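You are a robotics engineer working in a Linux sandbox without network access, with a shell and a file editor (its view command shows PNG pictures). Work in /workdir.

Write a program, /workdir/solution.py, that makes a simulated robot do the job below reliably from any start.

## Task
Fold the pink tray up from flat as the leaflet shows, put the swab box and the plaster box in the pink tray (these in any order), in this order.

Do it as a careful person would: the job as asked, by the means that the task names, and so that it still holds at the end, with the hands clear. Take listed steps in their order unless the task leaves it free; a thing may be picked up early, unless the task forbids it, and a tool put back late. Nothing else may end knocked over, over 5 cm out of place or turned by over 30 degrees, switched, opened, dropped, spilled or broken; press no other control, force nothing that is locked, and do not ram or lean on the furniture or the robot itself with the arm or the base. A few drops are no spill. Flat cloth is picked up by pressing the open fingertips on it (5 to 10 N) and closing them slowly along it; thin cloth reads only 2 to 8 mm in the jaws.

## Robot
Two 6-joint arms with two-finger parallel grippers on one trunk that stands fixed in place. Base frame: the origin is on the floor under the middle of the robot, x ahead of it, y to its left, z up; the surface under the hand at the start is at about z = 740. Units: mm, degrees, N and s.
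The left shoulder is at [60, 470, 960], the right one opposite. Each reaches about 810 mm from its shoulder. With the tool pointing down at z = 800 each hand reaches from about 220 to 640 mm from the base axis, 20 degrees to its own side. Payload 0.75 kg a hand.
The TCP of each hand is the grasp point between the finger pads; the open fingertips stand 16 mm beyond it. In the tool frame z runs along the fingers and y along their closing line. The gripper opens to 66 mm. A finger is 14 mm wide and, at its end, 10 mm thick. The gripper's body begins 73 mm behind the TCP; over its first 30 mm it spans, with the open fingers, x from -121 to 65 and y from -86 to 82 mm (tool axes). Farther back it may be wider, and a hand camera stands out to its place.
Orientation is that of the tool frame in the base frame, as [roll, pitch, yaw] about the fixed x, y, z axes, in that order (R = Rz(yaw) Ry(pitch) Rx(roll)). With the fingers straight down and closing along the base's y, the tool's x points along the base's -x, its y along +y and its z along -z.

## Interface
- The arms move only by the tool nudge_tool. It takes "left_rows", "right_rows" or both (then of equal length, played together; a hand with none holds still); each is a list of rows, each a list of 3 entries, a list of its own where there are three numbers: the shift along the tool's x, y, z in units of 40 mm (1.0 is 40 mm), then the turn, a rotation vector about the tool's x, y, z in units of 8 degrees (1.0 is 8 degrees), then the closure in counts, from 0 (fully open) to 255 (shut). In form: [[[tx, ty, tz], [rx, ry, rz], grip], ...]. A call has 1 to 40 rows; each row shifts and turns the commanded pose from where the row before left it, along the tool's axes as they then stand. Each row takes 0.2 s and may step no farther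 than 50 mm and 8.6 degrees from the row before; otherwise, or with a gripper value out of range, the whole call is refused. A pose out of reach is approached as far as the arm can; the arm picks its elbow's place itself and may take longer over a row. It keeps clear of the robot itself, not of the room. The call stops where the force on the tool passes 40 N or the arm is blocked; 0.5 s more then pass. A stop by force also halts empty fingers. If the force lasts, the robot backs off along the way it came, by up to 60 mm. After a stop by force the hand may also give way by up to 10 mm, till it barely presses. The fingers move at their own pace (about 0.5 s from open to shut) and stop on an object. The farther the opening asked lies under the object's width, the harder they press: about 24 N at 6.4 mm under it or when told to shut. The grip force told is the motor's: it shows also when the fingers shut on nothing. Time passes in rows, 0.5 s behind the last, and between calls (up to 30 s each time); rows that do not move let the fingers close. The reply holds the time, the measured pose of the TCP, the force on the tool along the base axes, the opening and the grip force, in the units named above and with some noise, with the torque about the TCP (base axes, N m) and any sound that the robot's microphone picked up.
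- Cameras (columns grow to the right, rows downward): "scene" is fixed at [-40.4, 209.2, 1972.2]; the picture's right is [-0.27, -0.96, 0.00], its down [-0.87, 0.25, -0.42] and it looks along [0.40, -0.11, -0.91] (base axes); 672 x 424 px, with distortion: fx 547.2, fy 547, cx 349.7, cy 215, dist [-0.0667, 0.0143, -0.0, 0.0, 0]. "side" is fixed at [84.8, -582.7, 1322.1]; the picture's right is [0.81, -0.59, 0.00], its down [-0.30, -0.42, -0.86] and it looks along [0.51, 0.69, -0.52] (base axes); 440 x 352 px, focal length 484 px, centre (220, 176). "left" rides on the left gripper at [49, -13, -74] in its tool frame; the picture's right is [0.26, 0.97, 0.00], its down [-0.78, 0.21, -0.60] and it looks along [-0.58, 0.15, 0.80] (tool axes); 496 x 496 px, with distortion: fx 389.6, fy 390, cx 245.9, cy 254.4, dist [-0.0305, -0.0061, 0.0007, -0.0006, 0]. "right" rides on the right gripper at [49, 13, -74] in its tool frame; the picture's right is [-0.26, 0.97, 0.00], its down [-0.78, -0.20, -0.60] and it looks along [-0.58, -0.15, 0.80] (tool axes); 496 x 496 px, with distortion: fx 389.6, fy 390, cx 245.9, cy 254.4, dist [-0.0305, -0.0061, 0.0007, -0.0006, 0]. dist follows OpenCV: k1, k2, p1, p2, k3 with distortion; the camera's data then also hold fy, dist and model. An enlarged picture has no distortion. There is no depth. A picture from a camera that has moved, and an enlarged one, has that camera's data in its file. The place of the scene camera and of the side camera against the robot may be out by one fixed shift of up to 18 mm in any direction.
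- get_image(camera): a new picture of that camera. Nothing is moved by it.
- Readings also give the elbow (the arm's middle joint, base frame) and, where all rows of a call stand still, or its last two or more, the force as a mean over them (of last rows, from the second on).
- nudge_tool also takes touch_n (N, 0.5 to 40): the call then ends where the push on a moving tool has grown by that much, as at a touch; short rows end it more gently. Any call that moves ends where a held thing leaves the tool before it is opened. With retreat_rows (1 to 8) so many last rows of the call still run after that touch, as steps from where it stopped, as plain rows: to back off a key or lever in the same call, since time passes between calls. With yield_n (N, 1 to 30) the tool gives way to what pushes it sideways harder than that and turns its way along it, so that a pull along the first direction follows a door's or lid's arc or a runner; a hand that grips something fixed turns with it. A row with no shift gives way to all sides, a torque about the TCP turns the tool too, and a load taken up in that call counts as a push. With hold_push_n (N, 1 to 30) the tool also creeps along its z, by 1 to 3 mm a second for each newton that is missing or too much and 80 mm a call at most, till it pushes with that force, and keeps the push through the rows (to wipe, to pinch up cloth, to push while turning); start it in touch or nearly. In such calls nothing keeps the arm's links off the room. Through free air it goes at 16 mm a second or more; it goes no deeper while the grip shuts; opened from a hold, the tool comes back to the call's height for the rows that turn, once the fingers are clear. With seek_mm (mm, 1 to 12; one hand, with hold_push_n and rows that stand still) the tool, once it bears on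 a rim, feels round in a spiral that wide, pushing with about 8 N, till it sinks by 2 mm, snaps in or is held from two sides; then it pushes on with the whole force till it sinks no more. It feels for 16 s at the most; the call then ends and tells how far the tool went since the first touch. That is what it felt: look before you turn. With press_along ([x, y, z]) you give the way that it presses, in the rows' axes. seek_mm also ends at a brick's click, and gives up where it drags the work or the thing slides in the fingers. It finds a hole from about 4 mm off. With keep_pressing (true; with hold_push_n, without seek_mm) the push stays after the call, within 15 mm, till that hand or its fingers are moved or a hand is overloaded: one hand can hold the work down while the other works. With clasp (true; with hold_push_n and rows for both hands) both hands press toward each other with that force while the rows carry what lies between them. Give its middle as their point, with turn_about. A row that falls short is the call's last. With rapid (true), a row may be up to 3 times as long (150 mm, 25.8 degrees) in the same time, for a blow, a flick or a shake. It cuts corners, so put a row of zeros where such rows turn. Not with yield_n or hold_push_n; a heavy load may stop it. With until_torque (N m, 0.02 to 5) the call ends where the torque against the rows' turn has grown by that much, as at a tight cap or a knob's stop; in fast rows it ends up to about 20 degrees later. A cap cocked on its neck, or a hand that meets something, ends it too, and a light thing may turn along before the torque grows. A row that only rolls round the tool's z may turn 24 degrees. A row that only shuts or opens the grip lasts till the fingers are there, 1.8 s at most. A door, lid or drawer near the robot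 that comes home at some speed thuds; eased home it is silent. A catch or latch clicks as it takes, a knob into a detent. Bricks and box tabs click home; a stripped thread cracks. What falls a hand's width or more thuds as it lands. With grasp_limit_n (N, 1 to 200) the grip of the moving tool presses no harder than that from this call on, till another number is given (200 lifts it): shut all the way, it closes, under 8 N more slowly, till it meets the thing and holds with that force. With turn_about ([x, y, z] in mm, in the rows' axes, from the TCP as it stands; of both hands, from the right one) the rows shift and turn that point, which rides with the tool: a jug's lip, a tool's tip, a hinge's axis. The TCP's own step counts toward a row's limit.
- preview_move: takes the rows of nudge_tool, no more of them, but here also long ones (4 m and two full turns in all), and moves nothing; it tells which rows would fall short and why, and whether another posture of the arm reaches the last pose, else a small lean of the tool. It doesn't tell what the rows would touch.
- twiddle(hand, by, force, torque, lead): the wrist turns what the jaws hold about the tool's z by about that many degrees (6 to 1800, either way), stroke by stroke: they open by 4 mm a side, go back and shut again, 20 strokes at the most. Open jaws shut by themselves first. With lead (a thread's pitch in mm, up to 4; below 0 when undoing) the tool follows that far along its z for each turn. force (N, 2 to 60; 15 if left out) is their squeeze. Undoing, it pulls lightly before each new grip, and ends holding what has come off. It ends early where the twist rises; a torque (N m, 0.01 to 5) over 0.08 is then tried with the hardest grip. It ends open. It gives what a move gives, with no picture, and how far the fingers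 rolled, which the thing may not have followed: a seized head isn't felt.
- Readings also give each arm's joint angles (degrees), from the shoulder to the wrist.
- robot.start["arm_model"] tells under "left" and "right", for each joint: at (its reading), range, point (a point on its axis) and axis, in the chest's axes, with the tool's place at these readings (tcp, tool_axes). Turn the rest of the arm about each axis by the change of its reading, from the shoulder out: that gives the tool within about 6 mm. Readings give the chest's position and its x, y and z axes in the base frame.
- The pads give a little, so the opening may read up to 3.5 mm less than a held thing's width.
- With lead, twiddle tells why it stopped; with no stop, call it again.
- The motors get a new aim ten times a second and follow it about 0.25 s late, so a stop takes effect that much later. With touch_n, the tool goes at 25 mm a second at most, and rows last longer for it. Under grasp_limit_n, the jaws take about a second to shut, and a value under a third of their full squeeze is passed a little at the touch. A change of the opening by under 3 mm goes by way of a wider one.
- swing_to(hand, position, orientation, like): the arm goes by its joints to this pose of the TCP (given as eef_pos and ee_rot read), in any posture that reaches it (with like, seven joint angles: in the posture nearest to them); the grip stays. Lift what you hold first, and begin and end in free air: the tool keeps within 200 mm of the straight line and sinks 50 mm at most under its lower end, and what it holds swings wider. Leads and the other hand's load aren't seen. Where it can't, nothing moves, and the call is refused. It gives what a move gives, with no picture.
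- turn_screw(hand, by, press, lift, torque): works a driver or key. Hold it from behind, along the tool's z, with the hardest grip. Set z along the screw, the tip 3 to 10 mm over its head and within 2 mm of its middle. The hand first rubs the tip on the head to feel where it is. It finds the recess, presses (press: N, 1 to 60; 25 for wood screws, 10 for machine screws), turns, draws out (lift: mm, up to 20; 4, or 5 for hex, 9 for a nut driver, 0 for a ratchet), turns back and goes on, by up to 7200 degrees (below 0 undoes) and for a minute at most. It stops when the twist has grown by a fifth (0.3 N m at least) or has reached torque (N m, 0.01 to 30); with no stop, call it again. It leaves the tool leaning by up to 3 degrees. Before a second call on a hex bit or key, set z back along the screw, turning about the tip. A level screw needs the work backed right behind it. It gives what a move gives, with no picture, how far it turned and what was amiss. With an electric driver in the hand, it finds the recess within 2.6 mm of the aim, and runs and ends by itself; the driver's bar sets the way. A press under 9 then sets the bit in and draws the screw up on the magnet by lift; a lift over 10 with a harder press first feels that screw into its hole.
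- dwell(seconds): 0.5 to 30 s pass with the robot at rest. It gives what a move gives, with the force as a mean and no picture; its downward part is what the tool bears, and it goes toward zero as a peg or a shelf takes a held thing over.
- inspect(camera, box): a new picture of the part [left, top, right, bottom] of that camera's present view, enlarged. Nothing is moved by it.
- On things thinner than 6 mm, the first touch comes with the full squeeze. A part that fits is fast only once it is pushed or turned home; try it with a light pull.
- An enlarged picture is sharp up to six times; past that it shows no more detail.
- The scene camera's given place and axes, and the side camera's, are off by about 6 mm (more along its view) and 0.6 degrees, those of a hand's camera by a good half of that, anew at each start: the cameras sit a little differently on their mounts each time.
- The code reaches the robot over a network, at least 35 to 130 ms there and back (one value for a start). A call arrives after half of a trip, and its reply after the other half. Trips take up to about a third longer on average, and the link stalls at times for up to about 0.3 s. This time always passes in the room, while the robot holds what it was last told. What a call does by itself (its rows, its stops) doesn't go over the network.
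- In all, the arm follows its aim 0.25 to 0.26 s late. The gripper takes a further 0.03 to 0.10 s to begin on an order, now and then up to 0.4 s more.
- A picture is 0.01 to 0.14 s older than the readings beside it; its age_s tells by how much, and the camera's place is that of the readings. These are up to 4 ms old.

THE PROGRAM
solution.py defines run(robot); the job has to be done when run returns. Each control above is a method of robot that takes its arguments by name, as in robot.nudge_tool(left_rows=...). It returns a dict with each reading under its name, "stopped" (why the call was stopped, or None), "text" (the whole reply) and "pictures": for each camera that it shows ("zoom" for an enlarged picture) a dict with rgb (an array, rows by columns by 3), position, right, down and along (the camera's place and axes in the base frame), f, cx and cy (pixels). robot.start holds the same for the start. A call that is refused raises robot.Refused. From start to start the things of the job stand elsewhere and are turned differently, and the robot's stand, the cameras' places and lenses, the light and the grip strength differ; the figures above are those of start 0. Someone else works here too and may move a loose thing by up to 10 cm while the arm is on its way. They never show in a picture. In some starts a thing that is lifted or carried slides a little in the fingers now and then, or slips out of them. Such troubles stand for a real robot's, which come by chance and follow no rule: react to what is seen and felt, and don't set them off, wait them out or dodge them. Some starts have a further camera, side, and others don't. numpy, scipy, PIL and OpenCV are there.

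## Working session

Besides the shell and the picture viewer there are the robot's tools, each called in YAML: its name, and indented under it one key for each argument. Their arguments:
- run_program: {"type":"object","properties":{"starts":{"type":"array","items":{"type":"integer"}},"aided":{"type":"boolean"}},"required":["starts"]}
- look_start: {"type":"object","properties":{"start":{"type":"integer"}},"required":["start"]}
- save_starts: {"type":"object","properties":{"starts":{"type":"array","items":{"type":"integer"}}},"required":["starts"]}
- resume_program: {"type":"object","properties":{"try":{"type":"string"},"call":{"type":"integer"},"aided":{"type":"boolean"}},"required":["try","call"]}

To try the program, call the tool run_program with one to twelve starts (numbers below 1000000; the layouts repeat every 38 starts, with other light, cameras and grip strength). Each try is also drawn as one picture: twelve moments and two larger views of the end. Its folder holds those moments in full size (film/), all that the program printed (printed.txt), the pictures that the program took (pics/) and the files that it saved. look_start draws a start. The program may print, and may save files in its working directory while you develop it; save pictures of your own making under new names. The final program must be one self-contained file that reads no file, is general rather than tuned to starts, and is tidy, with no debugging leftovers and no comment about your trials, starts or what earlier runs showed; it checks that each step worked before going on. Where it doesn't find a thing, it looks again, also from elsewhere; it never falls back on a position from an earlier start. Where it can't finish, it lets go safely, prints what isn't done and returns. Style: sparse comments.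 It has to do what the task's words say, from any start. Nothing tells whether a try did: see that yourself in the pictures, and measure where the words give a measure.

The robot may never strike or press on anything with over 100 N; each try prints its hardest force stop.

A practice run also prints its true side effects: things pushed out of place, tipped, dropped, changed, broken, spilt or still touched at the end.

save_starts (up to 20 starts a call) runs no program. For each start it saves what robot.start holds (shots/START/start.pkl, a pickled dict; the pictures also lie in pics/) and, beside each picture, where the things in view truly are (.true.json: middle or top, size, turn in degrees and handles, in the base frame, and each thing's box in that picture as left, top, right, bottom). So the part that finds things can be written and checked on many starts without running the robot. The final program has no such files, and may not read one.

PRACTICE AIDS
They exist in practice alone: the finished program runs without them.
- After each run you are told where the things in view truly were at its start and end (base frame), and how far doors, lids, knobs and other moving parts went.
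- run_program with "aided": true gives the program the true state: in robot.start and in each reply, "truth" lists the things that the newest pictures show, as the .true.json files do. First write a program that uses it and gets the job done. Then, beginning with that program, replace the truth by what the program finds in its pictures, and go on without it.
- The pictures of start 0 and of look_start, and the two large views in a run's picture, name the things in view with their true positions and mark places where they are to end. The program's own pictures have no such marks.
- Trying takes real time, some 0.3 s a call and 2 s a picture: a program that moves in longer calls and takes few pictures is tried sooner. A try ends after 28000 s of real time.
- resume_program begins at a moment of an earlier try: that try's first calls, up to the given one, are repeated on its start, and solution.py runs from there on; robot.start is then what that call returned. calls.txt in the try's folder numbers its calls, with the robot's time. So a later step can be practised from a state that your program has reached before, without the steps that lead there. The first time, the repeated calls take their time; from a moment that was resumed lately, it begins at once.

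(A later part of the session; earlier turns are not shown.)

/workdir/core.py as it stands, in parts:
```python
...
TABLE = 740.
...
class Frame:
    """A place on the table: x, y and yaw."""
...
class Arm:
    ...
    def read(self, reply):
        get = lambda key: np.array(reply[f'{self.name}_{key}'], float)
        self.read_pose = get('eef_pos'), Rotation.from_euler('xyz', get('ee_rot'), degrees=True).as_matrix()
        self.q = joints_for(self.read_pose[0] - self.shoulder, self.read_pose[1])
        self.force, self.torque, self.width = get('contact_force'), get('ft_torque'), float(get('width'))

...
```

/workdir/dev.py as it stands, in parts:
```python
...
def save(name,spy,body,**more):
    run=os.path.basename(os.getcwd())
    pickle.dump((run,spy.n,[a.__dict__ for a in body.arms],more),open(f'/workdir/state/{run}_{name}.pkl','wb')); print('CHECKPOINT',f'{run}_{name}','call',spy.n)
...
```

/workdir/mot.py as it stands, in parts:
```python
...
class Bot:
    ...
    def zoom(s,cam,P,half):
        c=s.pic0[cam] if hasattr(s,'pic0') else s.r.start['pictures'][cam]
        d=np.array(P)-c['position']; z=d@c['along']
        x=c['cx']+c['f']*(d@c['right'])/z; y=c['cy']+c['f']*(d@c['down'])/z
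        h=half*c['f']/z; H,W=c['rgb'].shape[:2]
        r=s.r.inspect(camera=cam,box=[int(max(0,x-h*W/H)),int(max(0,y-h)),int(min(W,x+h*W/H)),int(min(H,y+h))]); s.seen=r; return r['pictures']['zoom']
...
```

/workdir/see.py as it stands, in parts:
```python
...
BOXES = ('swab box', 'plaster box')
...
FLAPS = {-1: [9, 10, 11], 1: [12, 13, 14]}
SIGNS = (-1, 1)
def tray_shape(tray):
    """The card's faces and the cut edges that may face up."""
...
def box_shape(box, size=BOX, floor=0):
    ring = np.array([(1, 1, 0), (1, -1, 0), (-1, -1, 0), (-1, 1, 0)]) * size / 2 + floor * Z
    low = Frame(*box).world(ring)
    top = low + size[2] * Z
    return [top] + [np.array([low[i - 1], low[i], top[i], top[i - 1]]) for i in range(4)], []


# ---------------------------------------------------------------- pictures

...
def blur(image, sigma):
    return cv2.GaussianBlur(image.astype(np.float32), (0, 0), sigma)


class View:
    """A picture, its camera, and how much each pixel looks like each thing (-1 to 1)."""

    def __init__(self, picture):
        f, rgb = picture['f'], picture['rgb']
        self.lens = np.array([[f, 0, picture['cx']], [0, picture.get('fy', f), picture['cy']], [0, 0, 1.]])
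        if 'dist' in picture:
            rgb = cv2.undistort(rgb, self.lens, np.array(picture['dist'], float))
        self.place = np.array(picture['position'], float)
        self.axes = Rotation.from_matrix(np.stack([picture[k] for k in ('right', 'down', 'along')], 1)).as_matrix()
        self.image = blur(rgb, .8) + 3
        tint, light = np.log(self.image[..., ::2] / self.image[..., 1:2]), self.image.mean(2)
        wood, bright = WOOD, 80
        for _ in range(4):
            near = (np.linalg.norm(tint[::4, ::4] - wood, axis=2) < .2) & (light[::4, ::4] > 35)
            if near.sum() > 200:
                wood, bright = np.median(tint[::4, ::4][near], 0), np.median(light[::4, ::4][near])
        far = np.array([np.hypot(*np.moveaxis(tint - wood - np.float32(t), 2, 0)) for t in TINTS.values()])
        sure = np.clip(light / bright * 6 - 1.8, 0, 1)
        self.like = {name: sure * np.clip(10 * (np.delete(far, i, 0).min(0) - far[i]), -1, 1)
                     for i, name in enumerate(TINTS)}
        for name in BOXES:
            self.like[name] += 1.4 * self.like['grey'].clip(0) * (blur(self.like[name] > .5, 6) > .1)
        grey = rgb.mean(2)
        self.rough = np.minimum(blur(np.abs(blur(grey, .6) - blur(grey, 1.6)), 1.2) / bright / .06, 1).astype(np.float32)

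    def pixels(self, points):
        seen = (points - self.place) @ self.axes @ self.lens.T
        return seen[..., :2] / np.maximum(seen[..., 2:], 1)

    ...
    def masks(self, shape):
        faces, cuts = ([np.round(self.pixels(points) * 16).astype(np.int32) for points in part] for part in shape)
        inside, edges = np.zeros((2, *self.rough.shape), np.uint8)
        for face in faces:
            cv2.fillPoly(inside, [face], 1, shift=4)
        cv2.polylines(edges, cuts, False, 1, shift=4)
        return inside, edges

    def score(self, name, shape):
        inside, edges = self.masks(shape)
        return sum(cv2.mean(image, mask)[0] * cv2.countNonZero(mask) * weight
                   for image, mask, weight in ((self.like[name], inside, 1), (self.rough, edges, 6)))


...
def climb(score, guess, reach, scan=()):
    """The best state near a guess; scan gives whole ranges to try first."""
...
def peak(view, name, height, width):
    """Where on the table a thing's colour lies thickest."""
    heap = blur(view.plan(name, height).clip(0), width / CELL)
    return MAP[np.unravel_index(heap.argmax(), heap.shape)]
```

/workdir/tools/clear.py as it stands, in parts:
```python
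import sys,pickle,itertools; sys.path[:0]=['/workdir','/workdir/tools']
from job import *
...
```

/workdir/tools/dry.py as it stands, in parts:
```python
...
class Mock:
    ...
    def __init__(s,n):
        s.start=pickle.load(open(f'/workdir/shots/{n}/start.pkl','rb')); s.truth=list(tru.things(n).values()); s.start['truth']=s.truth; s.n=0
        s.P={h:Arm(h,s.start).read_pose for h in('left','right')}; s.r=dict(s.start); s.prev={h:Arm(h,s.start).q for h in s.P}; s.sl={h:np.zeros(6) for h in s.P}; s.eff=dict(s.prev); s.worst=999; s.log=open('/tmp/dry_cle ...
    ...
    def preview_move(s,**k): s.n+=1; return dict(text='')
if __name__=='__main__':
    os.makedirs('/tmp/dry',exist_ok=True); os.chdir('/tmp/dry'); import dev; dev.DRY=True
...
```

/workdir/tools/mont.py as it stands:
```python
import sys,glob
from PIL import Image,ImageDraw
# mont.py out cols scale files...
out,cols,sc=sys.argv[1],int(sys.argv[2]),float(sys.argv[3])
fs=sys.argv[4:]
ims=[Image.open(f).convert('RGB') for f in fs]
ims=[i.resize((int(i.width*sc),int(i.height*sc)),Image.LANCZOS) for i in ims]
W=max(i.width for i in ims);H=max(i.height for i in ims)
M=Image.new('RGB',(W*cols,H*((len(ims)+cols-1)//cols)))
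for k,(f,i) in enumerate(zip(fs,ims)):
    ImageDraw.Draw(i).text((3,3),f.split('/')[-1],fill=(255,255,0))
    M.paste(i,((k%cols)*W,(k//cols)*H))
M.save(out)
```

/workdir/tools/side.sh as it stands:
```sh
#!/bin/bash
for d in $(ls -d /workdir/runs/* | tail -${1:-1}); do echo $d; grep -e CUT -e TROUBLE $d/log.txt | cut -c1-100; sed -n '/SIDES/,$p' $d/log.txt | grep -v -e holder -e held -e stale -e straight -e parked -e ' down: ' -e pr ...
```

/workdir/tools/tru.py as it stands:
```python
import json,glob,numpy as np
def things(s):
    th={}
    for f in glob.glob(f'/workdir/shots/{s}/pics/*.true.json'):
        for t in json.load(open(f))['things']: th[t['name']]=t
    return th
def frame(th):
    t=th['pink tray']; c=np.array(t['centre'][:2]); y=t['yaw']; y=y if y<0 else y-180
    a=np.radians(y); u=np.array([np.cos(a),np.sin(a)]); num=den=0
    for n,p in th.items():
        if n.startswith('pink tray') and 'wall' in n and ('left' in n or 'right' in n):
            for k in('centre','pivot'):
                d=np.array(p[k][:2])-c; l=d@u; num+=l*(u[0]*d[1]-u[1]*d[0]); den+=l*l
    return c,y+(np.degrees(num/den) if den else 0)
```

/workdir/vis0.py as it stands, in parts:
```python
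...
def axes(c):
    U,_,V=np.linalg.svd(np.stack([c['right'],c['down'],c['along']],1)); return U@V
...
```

View /workdir/view/m.png

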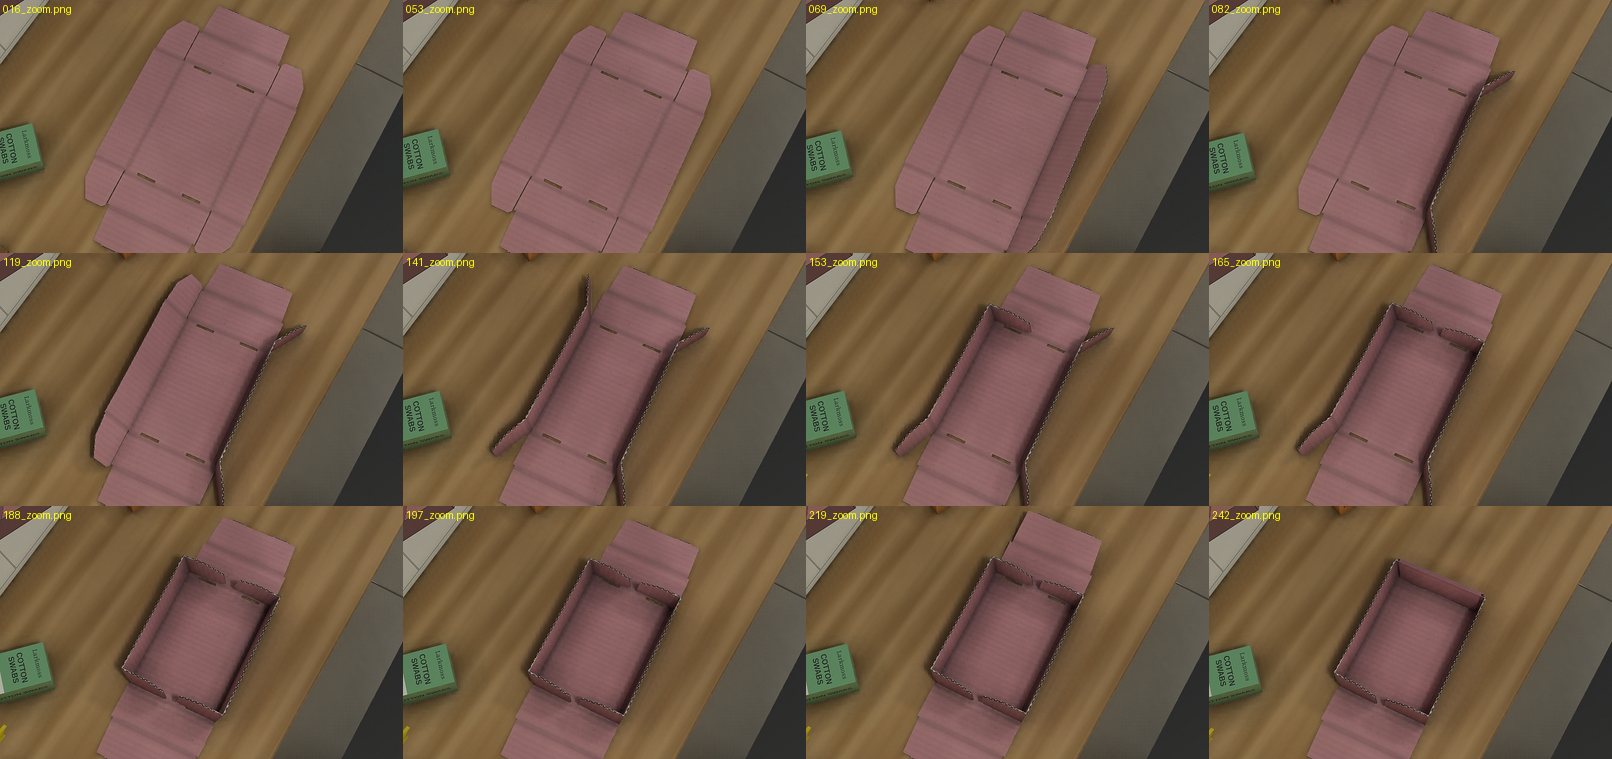

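View /workdir/start0/pics/000_scene.png

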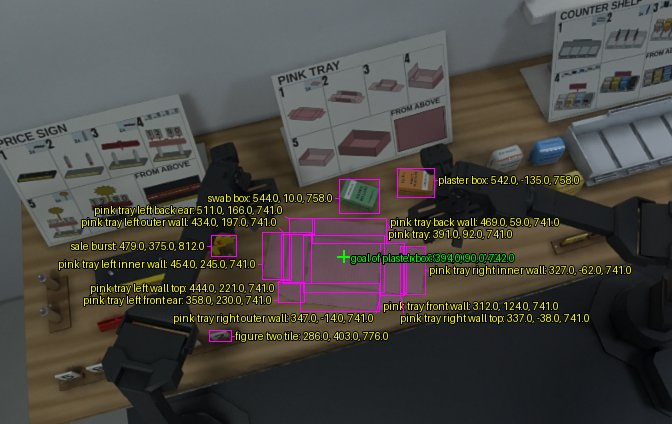

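```bash
cd /workdir && cat > /tmp/t2.py <<'EOF'
import sys,pickle,time,json,glob,re; sys.path[:0]=['/workdir','/workdir/tools']
from see import *
from PIL import Image
np.set_printoptions(precision=0,suppress=True,linewidth=190)
def load(f):
    c=json.load(open(f.replace('.png','.json'))); c={k:(np.array(v) if isinstance(v,list) else v) for k,v in c.items()}; c['rgb']=np.array(Image.open(f).convert('RGB')); return c
N='FW BW LFE RFE LBE RBE LOW LWT LIW ROW RWT RIW'.split()
def truths(run):
    T=[];last={}
    for l in open(run+'/log.txt'):
        if ' free' in l or 'dragged' in l: last=dict((k,float(v)) for k,v in re.findall(r'(\w+)=(-?\d+)',l))
        if 'parked' in l:
            m=re.search(r'parked: \[(.*?)\]',l); T.append(np.r_[[float(x) for x in m.group(1).split()],[last.get(n,0) for n in N]])
    return T
if __name__=='__main__':
  ang=[]
  for n in range(38):
    c=pickle.load(open(f'/workdir/shots/{n}/start.pkl','rb'))['pictures']['scene']; d=np.array(c['position'])-[380,0,740]; ang.append((round(d[0]),round(d[1]),round(d[2]),round(c['f'])))
  print(ang)
  for run in sorted(glob.glob('/workdir/runs/052*')):
    T=truths(run); F=sorted(glob.glob(run+'/pics/*zoom.png')); del F[1]
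    V=View(load(F[0])); p0=V.place.copy()
    def sc(p):
        V.place=p0+p[15]*V.axes[:,2]; return V.score('tray',tray_shape(p))
    t=climb(sc,np.r_[T[0],0],np.r_[30,30,4,np.zeros(12),0]); 
    ray=Frame(*t[:3]).origin-p0; ray/=np.linalg.norm(ray)
    def sc(p):
        V.place=p0+p[15]*ray; return V.score('tray',tray_shape(p))
    t=climb(sc,t,np.r_[3,3,1,np.zeros(12),25]); shift=t[15]*ray; off=t[:3]-T[0][:3]; print(run,len(T),len(F),'shift',t[15],off); t=t[:15]
    for f,tr in zip(F[1:],T[1:]):
        V=View(load(f)); V.place=V.place+shift; t0=time.time()
        scan=[(i,np.arange(0,101,8)) for i in (3,4)]+[(i,np.arange(-40,121,10)) for i in (5,6,7,8)]+[(FLAPS[s],[(0,0,0),(4,7,0),(7,14,0),(12,25,0),(30,50,5),(60,60,10),(90,85,95)]) for s in SIGNS]
        t=climb(lambda p:V.score('tray',tray_shape(p)),t,np.r_[6,6,2,[8]*6,[5,5,0]*2],scan)
        print(f[-12:-9],(t[:3]-off-tr[:3]).round(1).tolist(),t[3:],tr[3:],'%.1f'%(time.time()-t0))
EOF
python /tmp/t2.py
```

```text
[(-420, 209, 1232, 547), (-177, -338, 1116, 547), (-390, -204, 1226, 547), (-228, 45, 932, 459), (-131, -57, 921, 466), (-118, -54, 931, 385), (-285, 176, 1246, 547), (-129, -159, 934, 432), (-268, 10, 943, 500), (-245, -106, 909, 507), (-188, 68, 890, 474), (-328, -123, 1115, 547), (-450, 31, 1198, 547), (-118, 16, 935, 444), (108, -131, 937, 476), (-128, -15, 966, 412), (-198, 377, 1112, 547), (-238, -48, 913, 452), (-154, -40, 933, 547), (-338, 37, 1245, 547), (-219, -202, 1096, 547), (-162, 39, 946, 375), (-172, -220, 1089, 547), (-284, 169, 862, 523), (-157, -53, 920, 443), (-164, 53, 930, 442), (-181, 178, 925, 456), (-198, 27, 895, 479), (-332, 289, 1443, 547), (-186, -120, 1104, 547), (-73, 94, 937, 418), (-314, -217, 1114, 547), (-128, 73, 939, 466), (80, 54, 908, 445), (-284, 258, 1249, 547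), (-163, 13, 950, 432), (-252, 131, 930, 458), (-440, -57, 1411, 547)]
/workdir/runs/052_start16 19 19 shift 28.0 [-4. 10. -0.]
069 [2.3, 2.0, -0.3] [ 34.  -8.   0.   0. -13.   3. -12.  -4.   0.   2.  -1.   0.] [39.  0.  0.  0.  0.  0.  0.  0.  0.  0.  0.  0.] 1.8
082 [2.7, 0.4, -0.4] [ 81. -11. -35. -33. -11.   2. -22.   2.   0.   2.  -4.   0.] [ 83.   0. -33. -33.   0.   0.   0.   0.   0.   0.   0.   0.] 1.8
095 [1.7, 0.4, -0.5] [ 82.  -8. -33. -32.  -9.   4. -16.  10.   0.   0.  -0.   0.] [ 83.   0. -32. -32.   0.   0.   0.   0.   0.   0.   0.   0.] 1.6
108 [2.0, 0.0, -0.4] [ 82.  -6. -32. -33. -21.   7. -19.  19.   0.   0.  -0.   0.] [ 83.  28. -32. -31.   0.   0.   0.   0.   0.   0.   0.   0.] 1.8
119 [-0.0, -0.4, -0.5] [ 84. -17. -30. -30. -20.  12.  -4.   0.   0.   0.  -1.   0.] [ 83.  47. -31. -31.   0.   0.   0.   0.   0.   0.   0.   0.] 1.2
130 [-0.8, 0.8, 0.0] [ 84.  79. -30. -32.  -9.  -9.   0.  -2.   0.   1.  -1.   0.] [ 83.  78. -31. -31. -10. -10.   0.   0.   0.   0.   0.   0.] 1.0
141 [0.6, -0.2, 0.1] [ 84.  86. -29. -33. -25. -25.  -2.   4.   0.  -1.   1.   0.] [ 83.  85. -31. -31. -26. -26.   0.   0.   0.   0.   0.   0.] 1.0
153 [-0.4, 1.0, 0.1] [ 84.  83. -30. -32. -26.  91.  -2.   7.   0.   0.   2.   0.] [ 83.  82. -31. -31. -26.  90.   0.   0.   0.   0.   0.   0.] 1.0
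165 [0.3, -0.4, -0.1] [ 84.  82. -30.  92. -24.  91.  -7.  13.   0.   0.   0.   0.] [ 83.  82. -31.  90. -25.  90.   0.   0.   0.   0.   0.   0.] 1.7
177 [0.7, -1.4, 0.0] [ 83.  83. -29.  95.  85.  93.  -9.  10.   0.  -2.   0.   0.] [ 83.  81. -31.  90.  88.  90.   0.   0.   0.   0.   0.   0.] 1.8
188 [1.1, -1.6, -0.2] [ 77.  83.  85.  93.  85.  93. -10.   6.   0.  -2.  -0.   0.] [77. 81. 89. 90. 87. 90.  0.  0.  0.  0.  0.  0.] 1.7
197 [1.0, -1.6, -0.1] [82. 87. 85. 94. 86. 92. -5.  5.  0. -1. -0.  0.] [82. 86. 89. 90. 87. 90.  0.  0.  0.  0.  0.  0.] 2.0
208 [1.0, -0.8, -0.0] [82. 87. 86. 93. 87. 92. -3.  3.  0.  5.  1.  0.] [82. 86. 89. 90. 87. 90.  0.  0.  0.  3.  6. -2.] 1.4
219 [-0.0, 0.2, -0.0] [82. 87. 89. 92. 87. 89. -5.  8.  0.  6. 18.  0.] [82. 86. 89. 90. 87. 90.  0.  0.  0.  9. 13.  0.] 1.3
242 [2.0, -0.0, 0.6] [84. 89. 86. 92. 88. 82. -4.  7.  0. 90. 85. 95.] [84. 86. 89. 90. 87. 90.  0.  0.  0. 89. 80. 99.] 1.2
253 [2.0, -0.0, 0.5] [83. 90. 86. 88. 87. 85. -8. 15.  0. 90. 85. 95.] [84. 86. 89. 90. 87. 90.  0.  1.  1. 89. 80. 99.] 2.3
264 [1.2, 0.4, 0.2] [ 85.  88.  88. 108.  86.  82.   1.  21.   0.  89.  85.  95.] [84. 86. 89. 90. 87. 90.  6. 14.  0. 89. 80. 99.] 1.8
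286 [1.6, 0.8, 0.0] [ 82.  90.  88. 110.  89.  79.  92.  85.  95.  89.  85.  95.] [86. 86. 90. 90. 90. 90. 89. 82. 97. 89. 81. 98.] 0.7
/workdir/runs/052_start22 19 19 shift -4.0 [17. 11. -0.]
082 [-0.2, 0.0, -0.1] [-5. -3. 38.  4.  0. -1. -1.  0.  0.  0.  0.  0.] [0. 0. 0. 0. 0. 0. 0. 0. 0. 0. 0. 0.] 2.4
096 [2.8, -0.4, 0.0] [11. -9.  0.  1.  0. -4.  0.  0.  0. -5. -4.  0.] [22.  0.  0.  0.  0.  0.  0.  0.  0.  0.  0.  0.] 1.3
109 [3.5, -0.1, 0.3] [ 37. -11.  -2.  -2.   1.  -6.  -1.   1.   0.  -7.  -4.   0.] [42.  0.  0.  0.  0.  0.  0.  0.  0.  0.  0.  0.] 0.9
120 [3.1, -0.1, -0.1] [ 80. -10. -36.  87.  -0.  -6.  -1.   1.   0.  -8.  -1.   0.] [ 83.   0. -33. -33.   0.   0.   0.   0.   0.   0.   0.   0.] 1.3
133 [1.7, 0.6, 0.1] [ 82.   1. -36. -33.   1.  -7.  -3.   2.   0.  -4.  -2.   0.] [ 83.  17. -33. -32.   0.   0.   0.   0.   0.   0.   0.   0.] 1.3
145 [0.9, -0.4, -0.1] [ 83.  46. -35. -32.   3.   3.   0.   0.   0.  -6.  -3.   0.] [ 83.  43. -33. -32.   0.   0.   0.   0.   0.   0.   0.   0.] 1.6
156 [0.0, -0.7, 0.1] [ 84.  79. -33. -33. -10.  -8.  -0.   1.   0.  -4.  -3.   0.] [ 83.  78. -32. -32. -10. -10.   0.   0.   0.   0.   0.   0.] 1.7
166 [0.0, 0.7, 0.1] [ 82.  87. -33. -31. -27. -24.  -0.  -2.   0.  -4.   0.   0.] [ 83.  85. -32. -32. -27. -27.   0.   0.   0.   0.   0.   0.] 1.4
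178 [1.2, 0.2, 0.1] [ 83.  84. -33. -33. -26.  90.   0.  -2.   0. -10.   2.   0.] [ 83.  82. -32. -32. -27.  92.   0.   0.   0.   0.   0.   0.] 1.4
190 [0.2, -0.0, -0.1] [ 83.  83. -33.  89. -27.  89.   0.  -3.   0.  -0.   0.   0.] [ 83.  82. -32.  90. -27.  92.   0.   0.   0.   0.   0.   0.] 1.5
201 [0.2, -0.0, 0.0] [ 82.  83. -33.  91.  92.  90.   0.  -2.   0.  -2.   0.   0.] [ 83.  81. -31.  90.  90.  92.   0.   0.   0.   0.   0.   0.] 1.7
212 [-1.1, -0.4, -0.1] [80. 81. 91. 91. 92. 90.  1. -2.  0.  2. -1.  0.] [78. 81. 90. 90. 90. 92.  0.  0.  0.  0.  0.  0.] 1.4
221 [-0.1, 0.4, -0.3] [83. 88. 91. 90. 91. 90. -2.  0.  0.  3. -5.  0.] [82. 86. 90. 90. 90. 92.  0.  0.  0.  0.  0.  0.] 0.9
232 [0.1, -0.0, -0.1] [84. 87. 92. 89. 92. 91. -2.  2.  0.  5. -0.  0.] [82. 86. 90. 90. 90. 92.  0.  0.  0.  4.  4. -2.] 1.2
243 [0.5, 1.6, -0.2] [82. 88. 92. -1. 93. 88. -4.  1.  0.  6. 14.  0.] [82. 86. 90. 90. 90. 92.  0.  0.  0.  8. 16.  0.] 1.0
266 [0.9, 0.9, 0.1] [80. 88. 92. 82. 91. 84. -4.  4.  0. 88. 85. 95.] [84. 86. 90. 90. 90. 90.  0.  0.  0. 89. 88. 92.] 1.4
276 [2.3, 1.3, 0.1] [83. 90. 94. 81. 91. 84.  3.  9.  0. 89. 85. 95.] [84. 86. 90. 90. 90. 90.  7. 13.  0. 89. 88. 92.] 1.3
299 [2.3, -1.0, 0.5] [80. 90. 83. 89. 80. 87. 88. 85. 95. 93. 85. 95.] [86. 86. 90. 90. 90. 90. 89. 88. 92. 89. 88. 92.] 0.9
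/workdir/runs/052_start28 17 17 shift 5.0 [-1. -7.  0.]
082 [2.2, -0.3, 1.4] [-8. -8.  3. 30.  7. -3.  4. -1.  0.  1. -2.  0.] [0. 0. 0. 0. 0. 0. 0. 0. 0. 0. 0. 0.] 1.5
096 [2.6, -0.7, 0.1] [38. -7. -2. -1. -4. -1. -4. -3.  0. -1.  0.  0.] [41.  0.  0.  0.  0.  0.  0.  0.  0.  0.  0.  0.] 1.6
109 [0.9, -0.4, -0.1] [ 83.  -2. -33. -32.  -7.  -0.  -5.  -4.   0.   0.   0.   0.] [ 83.   0. -33. -33.   0.   0.   0.   0.   0.   0.   0.   0.] 1.7
122 [0.2, -0.4, -0.2] [ 84.   2. -33. -33. -13.   7.  -6.   3.   0.   1.  -2.   0.] [ 83.  31. -32. -32.   0.   0.   0.   0.   0.   0.   0.   0.] 1.0
133 [0.2, 0.6, 0.1] [ 84.  78. -32. -32.  -9.  -9.  -2.   2.   0.   1.   0.   0.] [ 83.  78. -32. -32. -10. -10.   0.   0.   0.   0.   0.   0.] 0.9
144 [0.4, -0.4, 0.1] [ 84.  86. -30. -33. -27. -29.   1.  -5.   0.   1.  -2.   0.] [ 83.  85. -32. -32. -28. -28.   0.   0.   0.   0.   0.   0.] 1.1
157 [-0.6, 0.6, 0.1] [ 84.  82. -30. -31. -28.  90.   3.  -1.   0.   4.  -5.   0.] [ 83.  82. -31. -32. -28.  90.   0.   0.   0.   0.   0.   0.] 1.6
169 [-0.2, 0.7, 0.1] [ 84.  82. -31.  90. -28.  88.   3.  -0.   0.   6.  -7.   0.] [ 83.  82. -31.  91. -28.  90.   0.   0.   0.   0.   0.   0.] 1.0
181 [0.2, -0.4, 0.2] [ 84.  79. -32.  92.  90.  89.  -1.   3.   0.   0.   1.   0.] [ 83.  79. -33.  91.  90.  90.   0.   0.   0.   0.   0.   0.] 1.0
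192 [0.0, 0.8, 0.1] [79. 79. 91. 90. 89. 91.  2. -1.  0.  1. -1.  0.] [77. 80. 89. 91. 90. 90.  0.  0.  0.  0.  0.  0.] 1.1
202 [-0.0, -0.4, 0.1] [82. 86. 88. 93. 88. 91. -3.  4.  0.  1. -2.  0.] [82. 86. 89. 91. 90. 90.  0.  0.  0.  0.  0.  0.] 1.2
213 [-0.6, 1.2, 0.1] [82. 85. 91. 89. 91. 88.  1.  6.  0.  4. -2.  0.] [82. 86. 89. 91. 90. 90.  0.  0.  0.  0.  0. -2.] 1.5
224 [-0.5, -0.0, 0.1] [82. 85. 87. 91. 88. 91.  0.  2.  0. 10. 18.  0.] [82. 86. 89. 91. 90. 90.  0.  0.  0.  8. 13.  0.] 1.5
247 [-0.6, 0.0, 0.1] [84. 86. 88. 94. 89. 84.  3. -6.  0. 89. 85. 95.] [84. 86. 89. 90. 90. 90.  0.  0.  0. 89. 83. 96.] 1.2
258 [-0.1, -0.6, 0.1] [ 86.  86.  88. 110.  88.  82.   5.  15.   0.  88.  85.  95.] [84. 86. 89. 90. 90. 90.  6. 15.  0. 89. 83. 96.] 1.6
280 [0.7, -3.4, -0.0] [ 88.  87.  81. 110.  82. 110.  83.  85.  95.  92.  85.  95.] [87. 86. 90. 90. 90. 90. 89. 88. 92. 89. 84. 95.] 1.1
```

```bash
cd /workdir && python tools/mont.py view/m.png 5 0.6 $(ls runs/052_start16/pics/*_right.png | sed -n '2,8p') $(ls runs/052_start16/pics/*_left.png | sed -n '2,4p'); python - <<'EOF'
import sys; sys.path[:0]=['/workdir','/workdir/tools']
import tru,numpy as np
th=tru.things(9)
for n,t in th.items():
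    if 'pink' not in n: print(n,t.get('centre'),t.get('size'),t.get('yaw'))
EOF
```

```text
swab box [555.0, 19.0, 758.0] [54.0, 86.0, 36.0] -125.0
plaster box [556.0, -103.0, 758.0] [54.0, 86.0, 36.0] -127.0
sale burst [480.0, 225.0, 812.0] [112.0, 4.0, 129.0] -90.0
figure two tile [287.0, 252.0, 776.0] [36.0, 5.0, 56.0] -90.0
```

View /workdir/view/m.png

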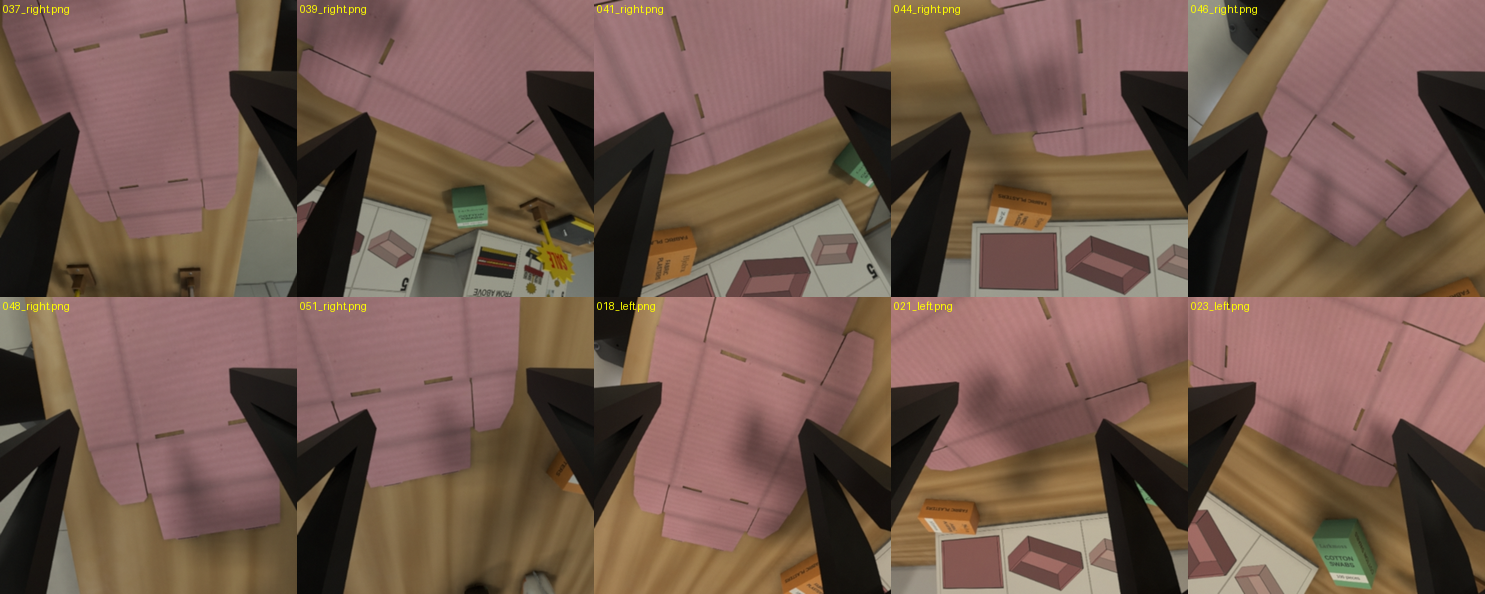

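```bash
cd /workdir; cat tools/clear.py; grep -B1 -A1 heard runs/052*/log.txt | cut -c1-150; python - <<'EOF'
import sys; sys.path[:0]=['/workdir','/workdir/tools']
import tru,numpy as np
for n in range(38):
    th={}
    for k in (n,n+38,n+76): th.update(tru.things(k))
    c,y=tru.frame(th); b=th.get('sale burst',{}).get('centre',[0,0])
    P=[t for k,t in th.items() if 'pack' in k]; p=max(P,key=lambda t:t['centre'][1]) if P else None
    print(n,c.astype(int),int(y),[(int(th[k]['centre'][0]),int(th[k]['centre'][1]),int(th[k]['yaw']%180)) for k in('swab box','plaster box')],'burst',b[:2],p and (p['centre'][:2],p['yaw']))
S={}
for n in range(98):
    for k,t in tru.things(n).items():
        if 'pink' not in k and 'size' in t: S[k]=(t['size'],t.get('foot_top_z'))
print(S)
EOF
```

```text
import sys,pickle,itertools; sys.path[:0]=['/workdir','/workdir/tools']
from job import *
from dry import CL
from scipy.spatial import cKDTree
st=pickle.load(open('shots/0/start.pkl','rb')); L,R=Arm('left',st),Arm('right',st)
T=Frame(383,-55,-89); m=1
def cloud(arm,p,tool,at):
    q=arm.solve(p,tool,at); tcp,t=arm.pose(q); return tcp+CL@t.T,arm.reaches(q,3),np.linalg.norm(turn_of(t.T@tool))
for k in 1,:
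  for ul,hd in (20,0),(20,12):
    out=k*T.axes[:,1]; P=[]
    for a,lean in (0,2),(30,2),(60,14),(88,24):
        tool=T.tool(-90-m*90+hd,lean,-k*3); c,ok,e=cloud(R,T(ul,k*(61+47*cos(a)),47*sin(a)-12*(a>0)),tool,corner(tool,3,-out-Z)); P.append(c)
        if a==0: e0=(ok,round(e,1))
    tree=cKDTree(np.concatenate(P)); best=[]
    for lu,lv,inw in itertools.product((20,28,35,42),(-24,-12,0,12,24),(-180,-150,-120,-90,90,120,150)):
        tool=T.tool(-90+inw,-lu,lv); c,ok,e=cloud(L,T(-8,-k*12,1.6),tool,corner(tool)); body=CL[:,2]<-60; l=T.local(c[body])
        floor=(l[:,2]-np.where((l[:,1]>115)|((k>0)&(abs(l[:,1]+68)<15)&(abs(l[:,0])<150)),47,2)).min()
        if ok and e<1 and floor>12: best.append((round(tree.query(c)[0].min()),lu,lv,inw,round(floor)))
    print(k,ul,hd,e0,sorted(best)[::-1][:4])
runs/052_start22/log.txt-216 down w5.7: r tip[89.   2.5  8.1] err[0.  0.1 2. ] F[ -2.7   1.8 -19.8] [396.  -2. -89.] z0 t0 | BW=86 FW=84 LBE=90 LFE=90
runs/052_start22/log.txt:TEXT 217 heard: click, click None
runs/052_start22/log.txt-217 light w6.3: r tip[89.2  2.8  6.3] err[0.2 0.4 0.2] F[ -0.7   0.1 -12.2] [396.  -2. -89.] z0 t0 | BW=86 FW=84 LBE=90 LFE=9
--
runs/052_start22/log.txt-247 down w6.0: l tip[-87.6   1.2   7.7] err[0.2 0.1 1.9] F[  2.    3.4 -14.3] [398.    2.  -89.4] z0 t0 | BW=86 FW=86 LBE=90 
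runs/052_start22/log.txt:TEXT 248 heard: click, click None
runs/052_start22/log.txt-248 light w6.4: l tip[-87.9   1.3   6.3] err[-0.2  0.2  0.5] F[ -0.1   1.5 -10.6] [398.    2.  -89.4] z0 t0 | BW=86 FW=86 LBE
--
runs/052_start28/log.txt-227 rest w6.5: l tip[-87.1   3.1  14.6] err[-1.8  0.4  0.3] F[ 5.5  4.3 -1.9] [409.  -40.  -86.8] z0 t0 | BW=86 FW=87 LBE=90 
runs/052_start28/log.txt:TEXT 228 heard: click, click None
runs/052_start28/log.txt-228 down w6.5: l tip[-87.2   3.3  13.1] err[-0.1  0.1  0.5] F[ -2.5   1.  -13.5] [409.  -40.  -87.1] z0 t0 | BW=86 FW=87 LBE=
0 [391  91] -112 [(544, 10, 144), (542, -135, 156)] burst [480.0, 375.0] ([422.0, -485.0], -85.0)
1 [359  70] -70 [(532, 4, 171), (559, -166, 4)] burst [480.0, 325.0] ([422.0, -535.0], -85.0)
2 [371  73] -121 [(528, -28, 172), (536, -208, 167)] burst [480.0, 325.0] None
3 [364 -29] -122 [(549, 246, 117), (580, 50, 173)] burst [480.0, 425.0] ([427.0, -320.0], 94.0)
4 [392 139] -85 [(551, 132, 107), (499, -157, 115)] burst [480.0, 425.0] ([427.0, -320.0], 94.0)
5 [ 388 -109] -84 [(585, 66, 173), (600, -97, 158)] burst [0, 0] ([477.0, -470.0], 94.0)
6 [328  20] -117 [(537, 87, 114), (531, -84, 91)] burst [480.0, 325.0] ([427.0, -420.0], 94.0)
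7 [ 367 -144] -100 [(546, 101, 156), (548, -116, 123)] burst [480.0, 325.0] ([427.0, -420.0], 94.0)
8 [354  76] -80 [(545, 64, 47), (553, -143, 126)] burst [480.0, 325.0] ([427.0, -420.0], 94.0)
9 [388 -63] -83 [(555, 19, 55), (556, -103, 53)] burst [480.0, 225.0] None
10 [391 129] -95 [(550, 213, 10), (544, 72, 67)] burst [480.0, 475.0] ([427.0, -270.0], 94.0)
11 [367 128] -88 [(558, 120, 128), (545, -33, 4)] burst [480.0, 525.0] ([427.0, -220.0], 94.0)
12 [389  95] -87 [(557, -110, 163), (548, 32, 38)] burst [480.0, 425.0] ([427.0, -320.0], 94.0)
13 [369  39] -67 [(544, 183, 71), (522, -125, 20)] burst [479.0, 425.0] None
14 [383  65] -102 [(555, -41, 99), (546, -174, 124)] burst [480.0, 325.0] ([422.0, -535.0], -85.0)
15 [ 367 -139] -103 [(483, 199, 82), (552, -85, 159)] burst [0, 0] ([427.0, -420.0], 94.0)
16 [396  -9] -79 [(585, 146, 137), (600, -189, 159)] burst [0, 0] ([477.0, -470.0], 94.0)
17 [338  67] -93 [(541, 120, 159), (519, -92, 113)] burst [480.0, 475.0] ([427.0, -270.0], 94.0)
18 [387 134] -71 [(544, 174, 145), (548, -107, 131)] burst [480.0, 425.0] None
19 [335  64] -91 [(539, 120, 18), (538, -89, 111)] burst [480.0, 425.0] ([422.0, -435.0], -85.0)
20 [408 102] -80 [(543, 122, 175), (526, -83, 62)] burst [480.0, 425.0] ([427.0, -320.0], 94.0)
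21 [314  29] -95 [(542, -38, 85), (554, -221, 5)] burst [480.0, 325.0] ([427.0, -420.0], 94.0)
22 [457   3] -102 [(582, 194, 154), (567, -179, 167)] burst [530.0, 375.0] ([477.0, -370.0], 94.0)
23 [406 127] -85 [(553, 202, 94), (551, 88, 175)] burst [480.0, 525.0] ([427.0, -220.0], 94.0)
24 [382  10] -109 [(553, 126, 99), (550, -156, 138)] burst [480.0, 425.0] ([427.0, -320.0], 94.0)
25 [353  67] -121 [(557, 129, 161), (488, -119, 83)] burst [479.0, 425.0] ([427.0, -320.0], 94.0)
26 [367 108] -53 [(545, 124, 121), (507, -159, 160)] burst [480.0, 425.0] None
27 [382  91] -82 [(536, 254, 89), (570, 6, 177)] burst [480.0, 425.0] None
28 [417 -59] -58 [(613, 89, 9), (599, -103, 59)] burst [0, 0] None
29 [401 109] -109 [(558, 20, 168), (517, 282, 0)] burst [480.0, 425.0] ([422.0, -435.0], -85.0)
30 [363  93] -66 [(560, 295, 131), (458, -156, 21)] burst [480.0, 425.0] None
31 [437  82] -96 [(598, 88, 51), (597, -104, 86)] burst [530.0, 475.0] ([477.0, -270.0], 94.0)
32 [401 155] -116 [(551, 65, 0), (506, -156, 109)] burst [479.0, 425.0] ([427.0, -320.0], 94.0)
33 [403 104] -97 [(553, 305, 175), (484, -65, 4)] burst [0, 0] ([427.0, -220.0], 94.0)
34 [354 -38] -107 [(515, 249, 131), (562, 6, 167)] burst [480.0, 425.0] ([427.0, -320.0], 94.0)
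35 [347  49] -86 [(551, 192, 157), (548, -106, 54)] burst [480.0, 425.0] ([427.0, -320.0], 94.0)
36 [333 180] -109 [(553, 210, 123), (549, -45, 109)] burst [480.0, 475.0] ([422.0, -385.0], -85.0)
37 [401 144] -86 [(501, 333, 54), (513, -16, 3)] burst [480.0, 525.0] ([427.0, -220.0], 94.0)
{'swab box': ([54.0, 86.0, 36.0], [740.0, 776.0]), 'plaster box': ([54.0, 86.0, 36.0], [740.0, 776.0]), 'sale burst': ([112.0, 4.0, 129.0], [748.0, 877.0]), 'figure two tile': ([36.0, 5.0, 56.0], [748.0, 804.0]), 'black travel pack': ([84.0, 44.0, 72.0], [740.0, 812.0]), 'black lane ticket': ([56.0, 3.0, 36.0], [748.0, 784.0]), 'yellow travel pack': ([84.0, 43.0, 72.0], [740.0, 812.0]), 'shelf tray leaflet': ([420.0, 193.0, 265.0], [740.0, 1005.0]), 'figure seven tile': ([36.0, 5.0, 56.0], [748.0, 804.0]), 'figure rail': ([204.0, 22.0, 39.0], [740.0, 779.0]), 'white travel pack': ([84.0, 44.0, 71.0], [740.0, 811.0]), 'figure zero tile': ([36.0, 5.0, 56.0], [748.0, 804.0]), 'blue travel pack': ([84.0, 44.0, 71.0], [740.0, 811.0]), 'yellow lane ticket': ([56.0, 3.0, 36.0], [748.0, 784.0]), 'sign foot': ([200.0, 90.0, 29.0], [740.0, 769.0])}
```

```bash
cd /workdir && cat > /tmp/t3.py <<'EOF'
import sys,pickle,time; sys.path[:0]=['/workdir','/workdir/tools']
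from see import *
import tru
from PIL import Image
np.set_printoptions(precision=1,suppress=True,linewidth=170)
ims=[];fill=[]
for n in range(98):
    st=pickle.load(open(f'/workdir/shots/{n}/start.pkl','rb')); th=tru.things(n); V=View(st['pictures']['scene'])
    g=np.r_[peak(V,'tray',0,60),-90,np.zeros(12)]
    t=climb(lambda p:V.score('tray',tray_shape(p)),g,np.r_[40,40,20,np.zeros(12)],[(2,np.arange(-180,0,8))])
    c,y=tru.frame(th); e=t[:2]-c
    for b in BOXES:
        p=climb(lambda p:V.score(b,box_shape(p)),np.r_[peak(V,b,30,18),0],[12,12,10],[(2,np.arange(-90,90,10))])
        d=np.array([*(p[:2]-th[b]['centre'][:2]-e[:2]),(p[2]-th[b]['yaw']+90)%180-90]); m=V.masks(box_shape(p))[0]; f=cv2.mean(V.like[b],m)[0]
        if np.abs(d).max()>6:
            print(n,b,d,round(f,2)); tp=np.r_[th[b]['centre'][:2]+e,th[b]['yaw']]; x,y=V.pixels(np.r_[tp[:2],760]).astype(int)
            pad=lambda a:np.pad(a,((50,50),(50,50),(0,0)))[y+20:y+80,x+20:x+80]
            a=pad(np.uint8((V.image*1.5).clip(0,255))); l=pad(np.uint8(np.dstack([V.like[b].clip(-1,1)*127+127]*2+[m*200])))
            ims.append(np.vstack([a,l]))
        else: fill.append(f)
print(np.percentile(fill,[0,5,50,100]))
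ims=ims[:24]; ims+=[ims[0]*0]*(24-len(ims))
Image.fromarray(np.vstack([np.hstack(ims[:12]),np.hstack(ims[12:])])).resize((1440,480),Image.NEAREST).save('/workdir/view/m.png')
EOF
python /tmp/t3.py
```

```text
2 swab box [ 2.2  4.  11. ] 0.1
4 plaster box [ 6.8 -5.5 50.8] -0.3
13 plaster box [ -53.2 -289.6    2. ] 0.2
15 swab box [ 10.2  -6.6 -72. ] 0.45
15 plaster box [2.4 6.8 3.2] 0.28
16 swab box [ 6.   4.2 -2. ] 0.85
17 plaster box [-0.8 -3.7 12.6] 0.25
21 plaster box [ 1.4 -0.9 -8.4] 0.53
25 swab box [ 7.  -0.1 -1. ] 0.67
27 swab box [  9.3   7.6 -49. ] 0.24
28 plaster box [-9.   9.9  1. ] 0.44
29 plaster box [2.4 3.6 7.2] 0.52
31 plaster box [-16.    4.5 -86. ] 0.21
34 swab box [11.4  5.7 -1. ] 0.29
35 plaster box [  6.6   1.9 -15. ] 0.17
40 plaster box [17.2 -9.4  3. ] -0.51
41 swab box [7.8 1.6 0.2] 0.57
44 plaster box [-20.6 -14.2 -88.5] 0.3
55 plaster box [  5.2  15.6 -31.8] 0.36
59 swab box [-5.   2.8 -7. ] 0.74
60 plaster box [-4.4  6.9 -2.3] 0.58
61 plaster box [-5.   9.6  0. ] 0.55
64 swab box [ 15.  -12.6   0.8] 0.81
64 plaster box [ 14.1 -13.9   3.5] 0.42
67 plaster box [-3.8 -8.8 -2.8] 0.07
68 swab box [ 6.  28.2 59. ] 0.01
71 swab box [ 6.7 40.1 -7.8] 0.22
71 plaster box [-211.9 -246.3   -8.2] -0.38
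73 plaster box [-4.4  6.7 -0.2] 0.09
74 plaster box [5.5 6.1 0.8] 0.69
79 plaster box [-8.2  2.4  5.8] 0.54
80 plaster box [ -77.1 -289.4   83.2] -0.6
90 swab box [ 21.1 -33.6  31. ] -0.35
90 plaster box [ -7.3 -35.2   1.2] 0.61
94 plaster box [  7.9  21.4 -65.2] -0.41
96 plaster box [ 1.   4.8 12.2] 0.0
[-0.1  0.4  0.7  0.9]
```

View /workdir/view/m.png

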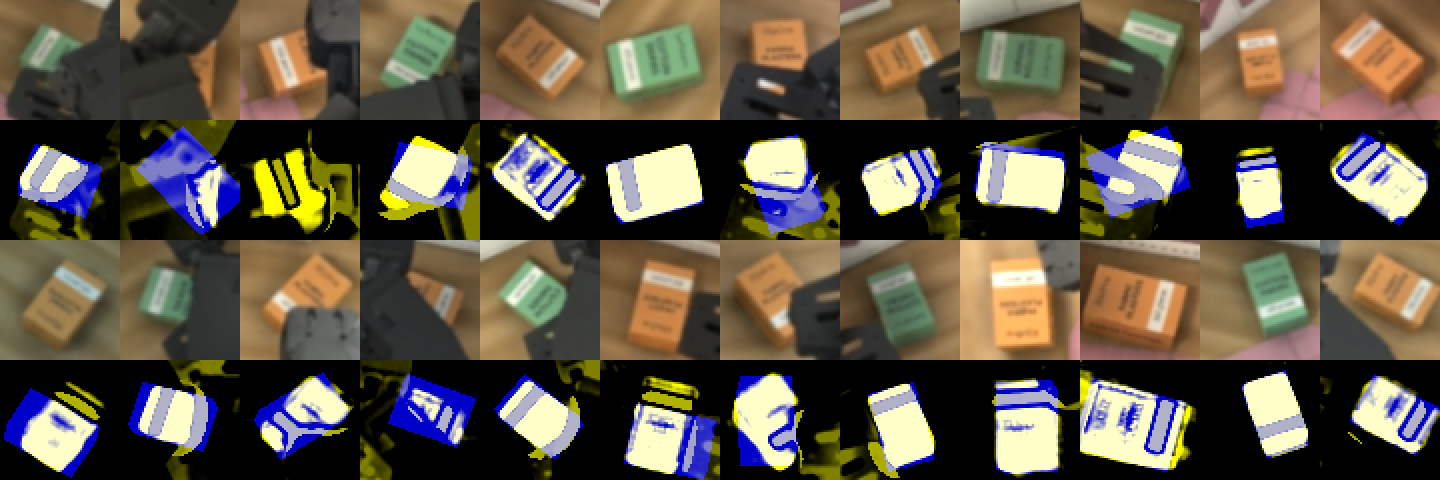

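```bash
cd /workdir && cp see.py state/see_a.py && cp core.py state/core_052.py && python - <<'EOF'
s=open('see.py').read()
old=s[s.index("        for name in BOXES:\n            self.like[name] +="):s.index("        grey = rgb.mean(2)")]
new='''        self.scale = f * abs(self.axes[2, 2]) / (self.place[2] - TABLE)
        for name in BOXES:
            label = self.like['grey'].clip(0) * (blur(self.like[name] > .5, 9 * self.scale) > .15)
            self.like[name] = cv2.morphologyEx(self.like[name] + 1.4 * label, cv2.MORPH_CLOSE, disc(5 * self.scale))
'''
s=s.replace(old,new).replace("class View:",'''def disc(radius):
    return cv2.getStructuringElement(cv2.MORPH_ELLIPSE, (2 * max(1, round(radius)) + 1,) * 2)


class View:''')
open('see.py','w').write(s)
EOF
python /tmp/t3.py
```

```text
4 plaster box [ 4.4 -3.1 56.8] -0.25
7 swab box [-4.1 -3.9 14. ] 0.38
8 plaster box [117.6 552.9  11. ] -0.38
13 plaster box [ -7.1   2.8 -20. ] 0.36
15 swab box [ 16.8 -11.4 -82.8] 0.42
15 plaster box [2.4 6.3 1. ] 0.5
16 swab box [ 6.   4.2 -2. ] 0.86
16 plaster box [ 6.7 -4.6 -1. ] 0.85
17 plaster box [12.6 -2.4 51.2] 0.19
25 swab box [ 7.  -0.1 -1. ] 0.67
27 swab box [  9.6  13.9 -48.2] 0.26
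29 plaster box [2.9 3.2 7.2] 0.63
31 plaster box [-16.    8.1 -80.8] 0.26
34 swab box [21.4 -2.  85.2] 0.22
35 plaster box [  7.4   2.1 -11.2] 0.16
40 plaster box [13.6 -4.4 12.3] -0.56
41 swab box [ 6.1  2.1 -3. ] 0.46
41 plaster box [-2.5  1.1  7. ] 0.54
44 plaster box [-20.4 -13.6 -89.8] 0.35
51 plaster box [-6.4 -0.2 -7. ] 0.58
55 swab box [-15.6  -6.8 -83. ] -0.16
55 plaster box [  4.6  17.1 -33.8] 0.4
57 plaster box [-2.4  6.6 -3.2] 0.8
58 plaster box [3.8 1.3 6.2] 0.61
60 plaster box [-4.4  6.2 -4. ] 0.66
61 plaster box [-1.8 34.8 -5.2] 0.76
62 plaster box [-4.2 -0.2  9.5] 0.61
64 swab box [ 15.  -12.6   0.8] 0.82
64 plaster box [ 13.1 -11.9   2.8] 0.47
67 plaster box [ -6.2 -13.2  36.4] 0.15
68 swab box [  8.8  23.1 -41.5] 0.03
70 plaster box [ 6.2 -0.2 -1. ] 0.81
71 swab box [-0.9 28.1 25. ] 0.21
71 plaster box [-214.8 -286.3   -3. ] -0.1
72 plaster box [-4.2 -0.7  9.8] 0.1
74 plaster box [4.4 6.1 1.8] 0.82
80 plaster box [ -72.7 -299.    85. ] -0.43
90 swab box [ 21.1 -33.6  31. ] -0.39
90 plaster box [ -6.7 -34.   -0.2] 0.76
94 plaster box [-261.4 -309.    62.8] -0.31
96 plaster box [ 3.2  4.8 10.8] 0.04
[0.  0.5 0.8 0.9]
```

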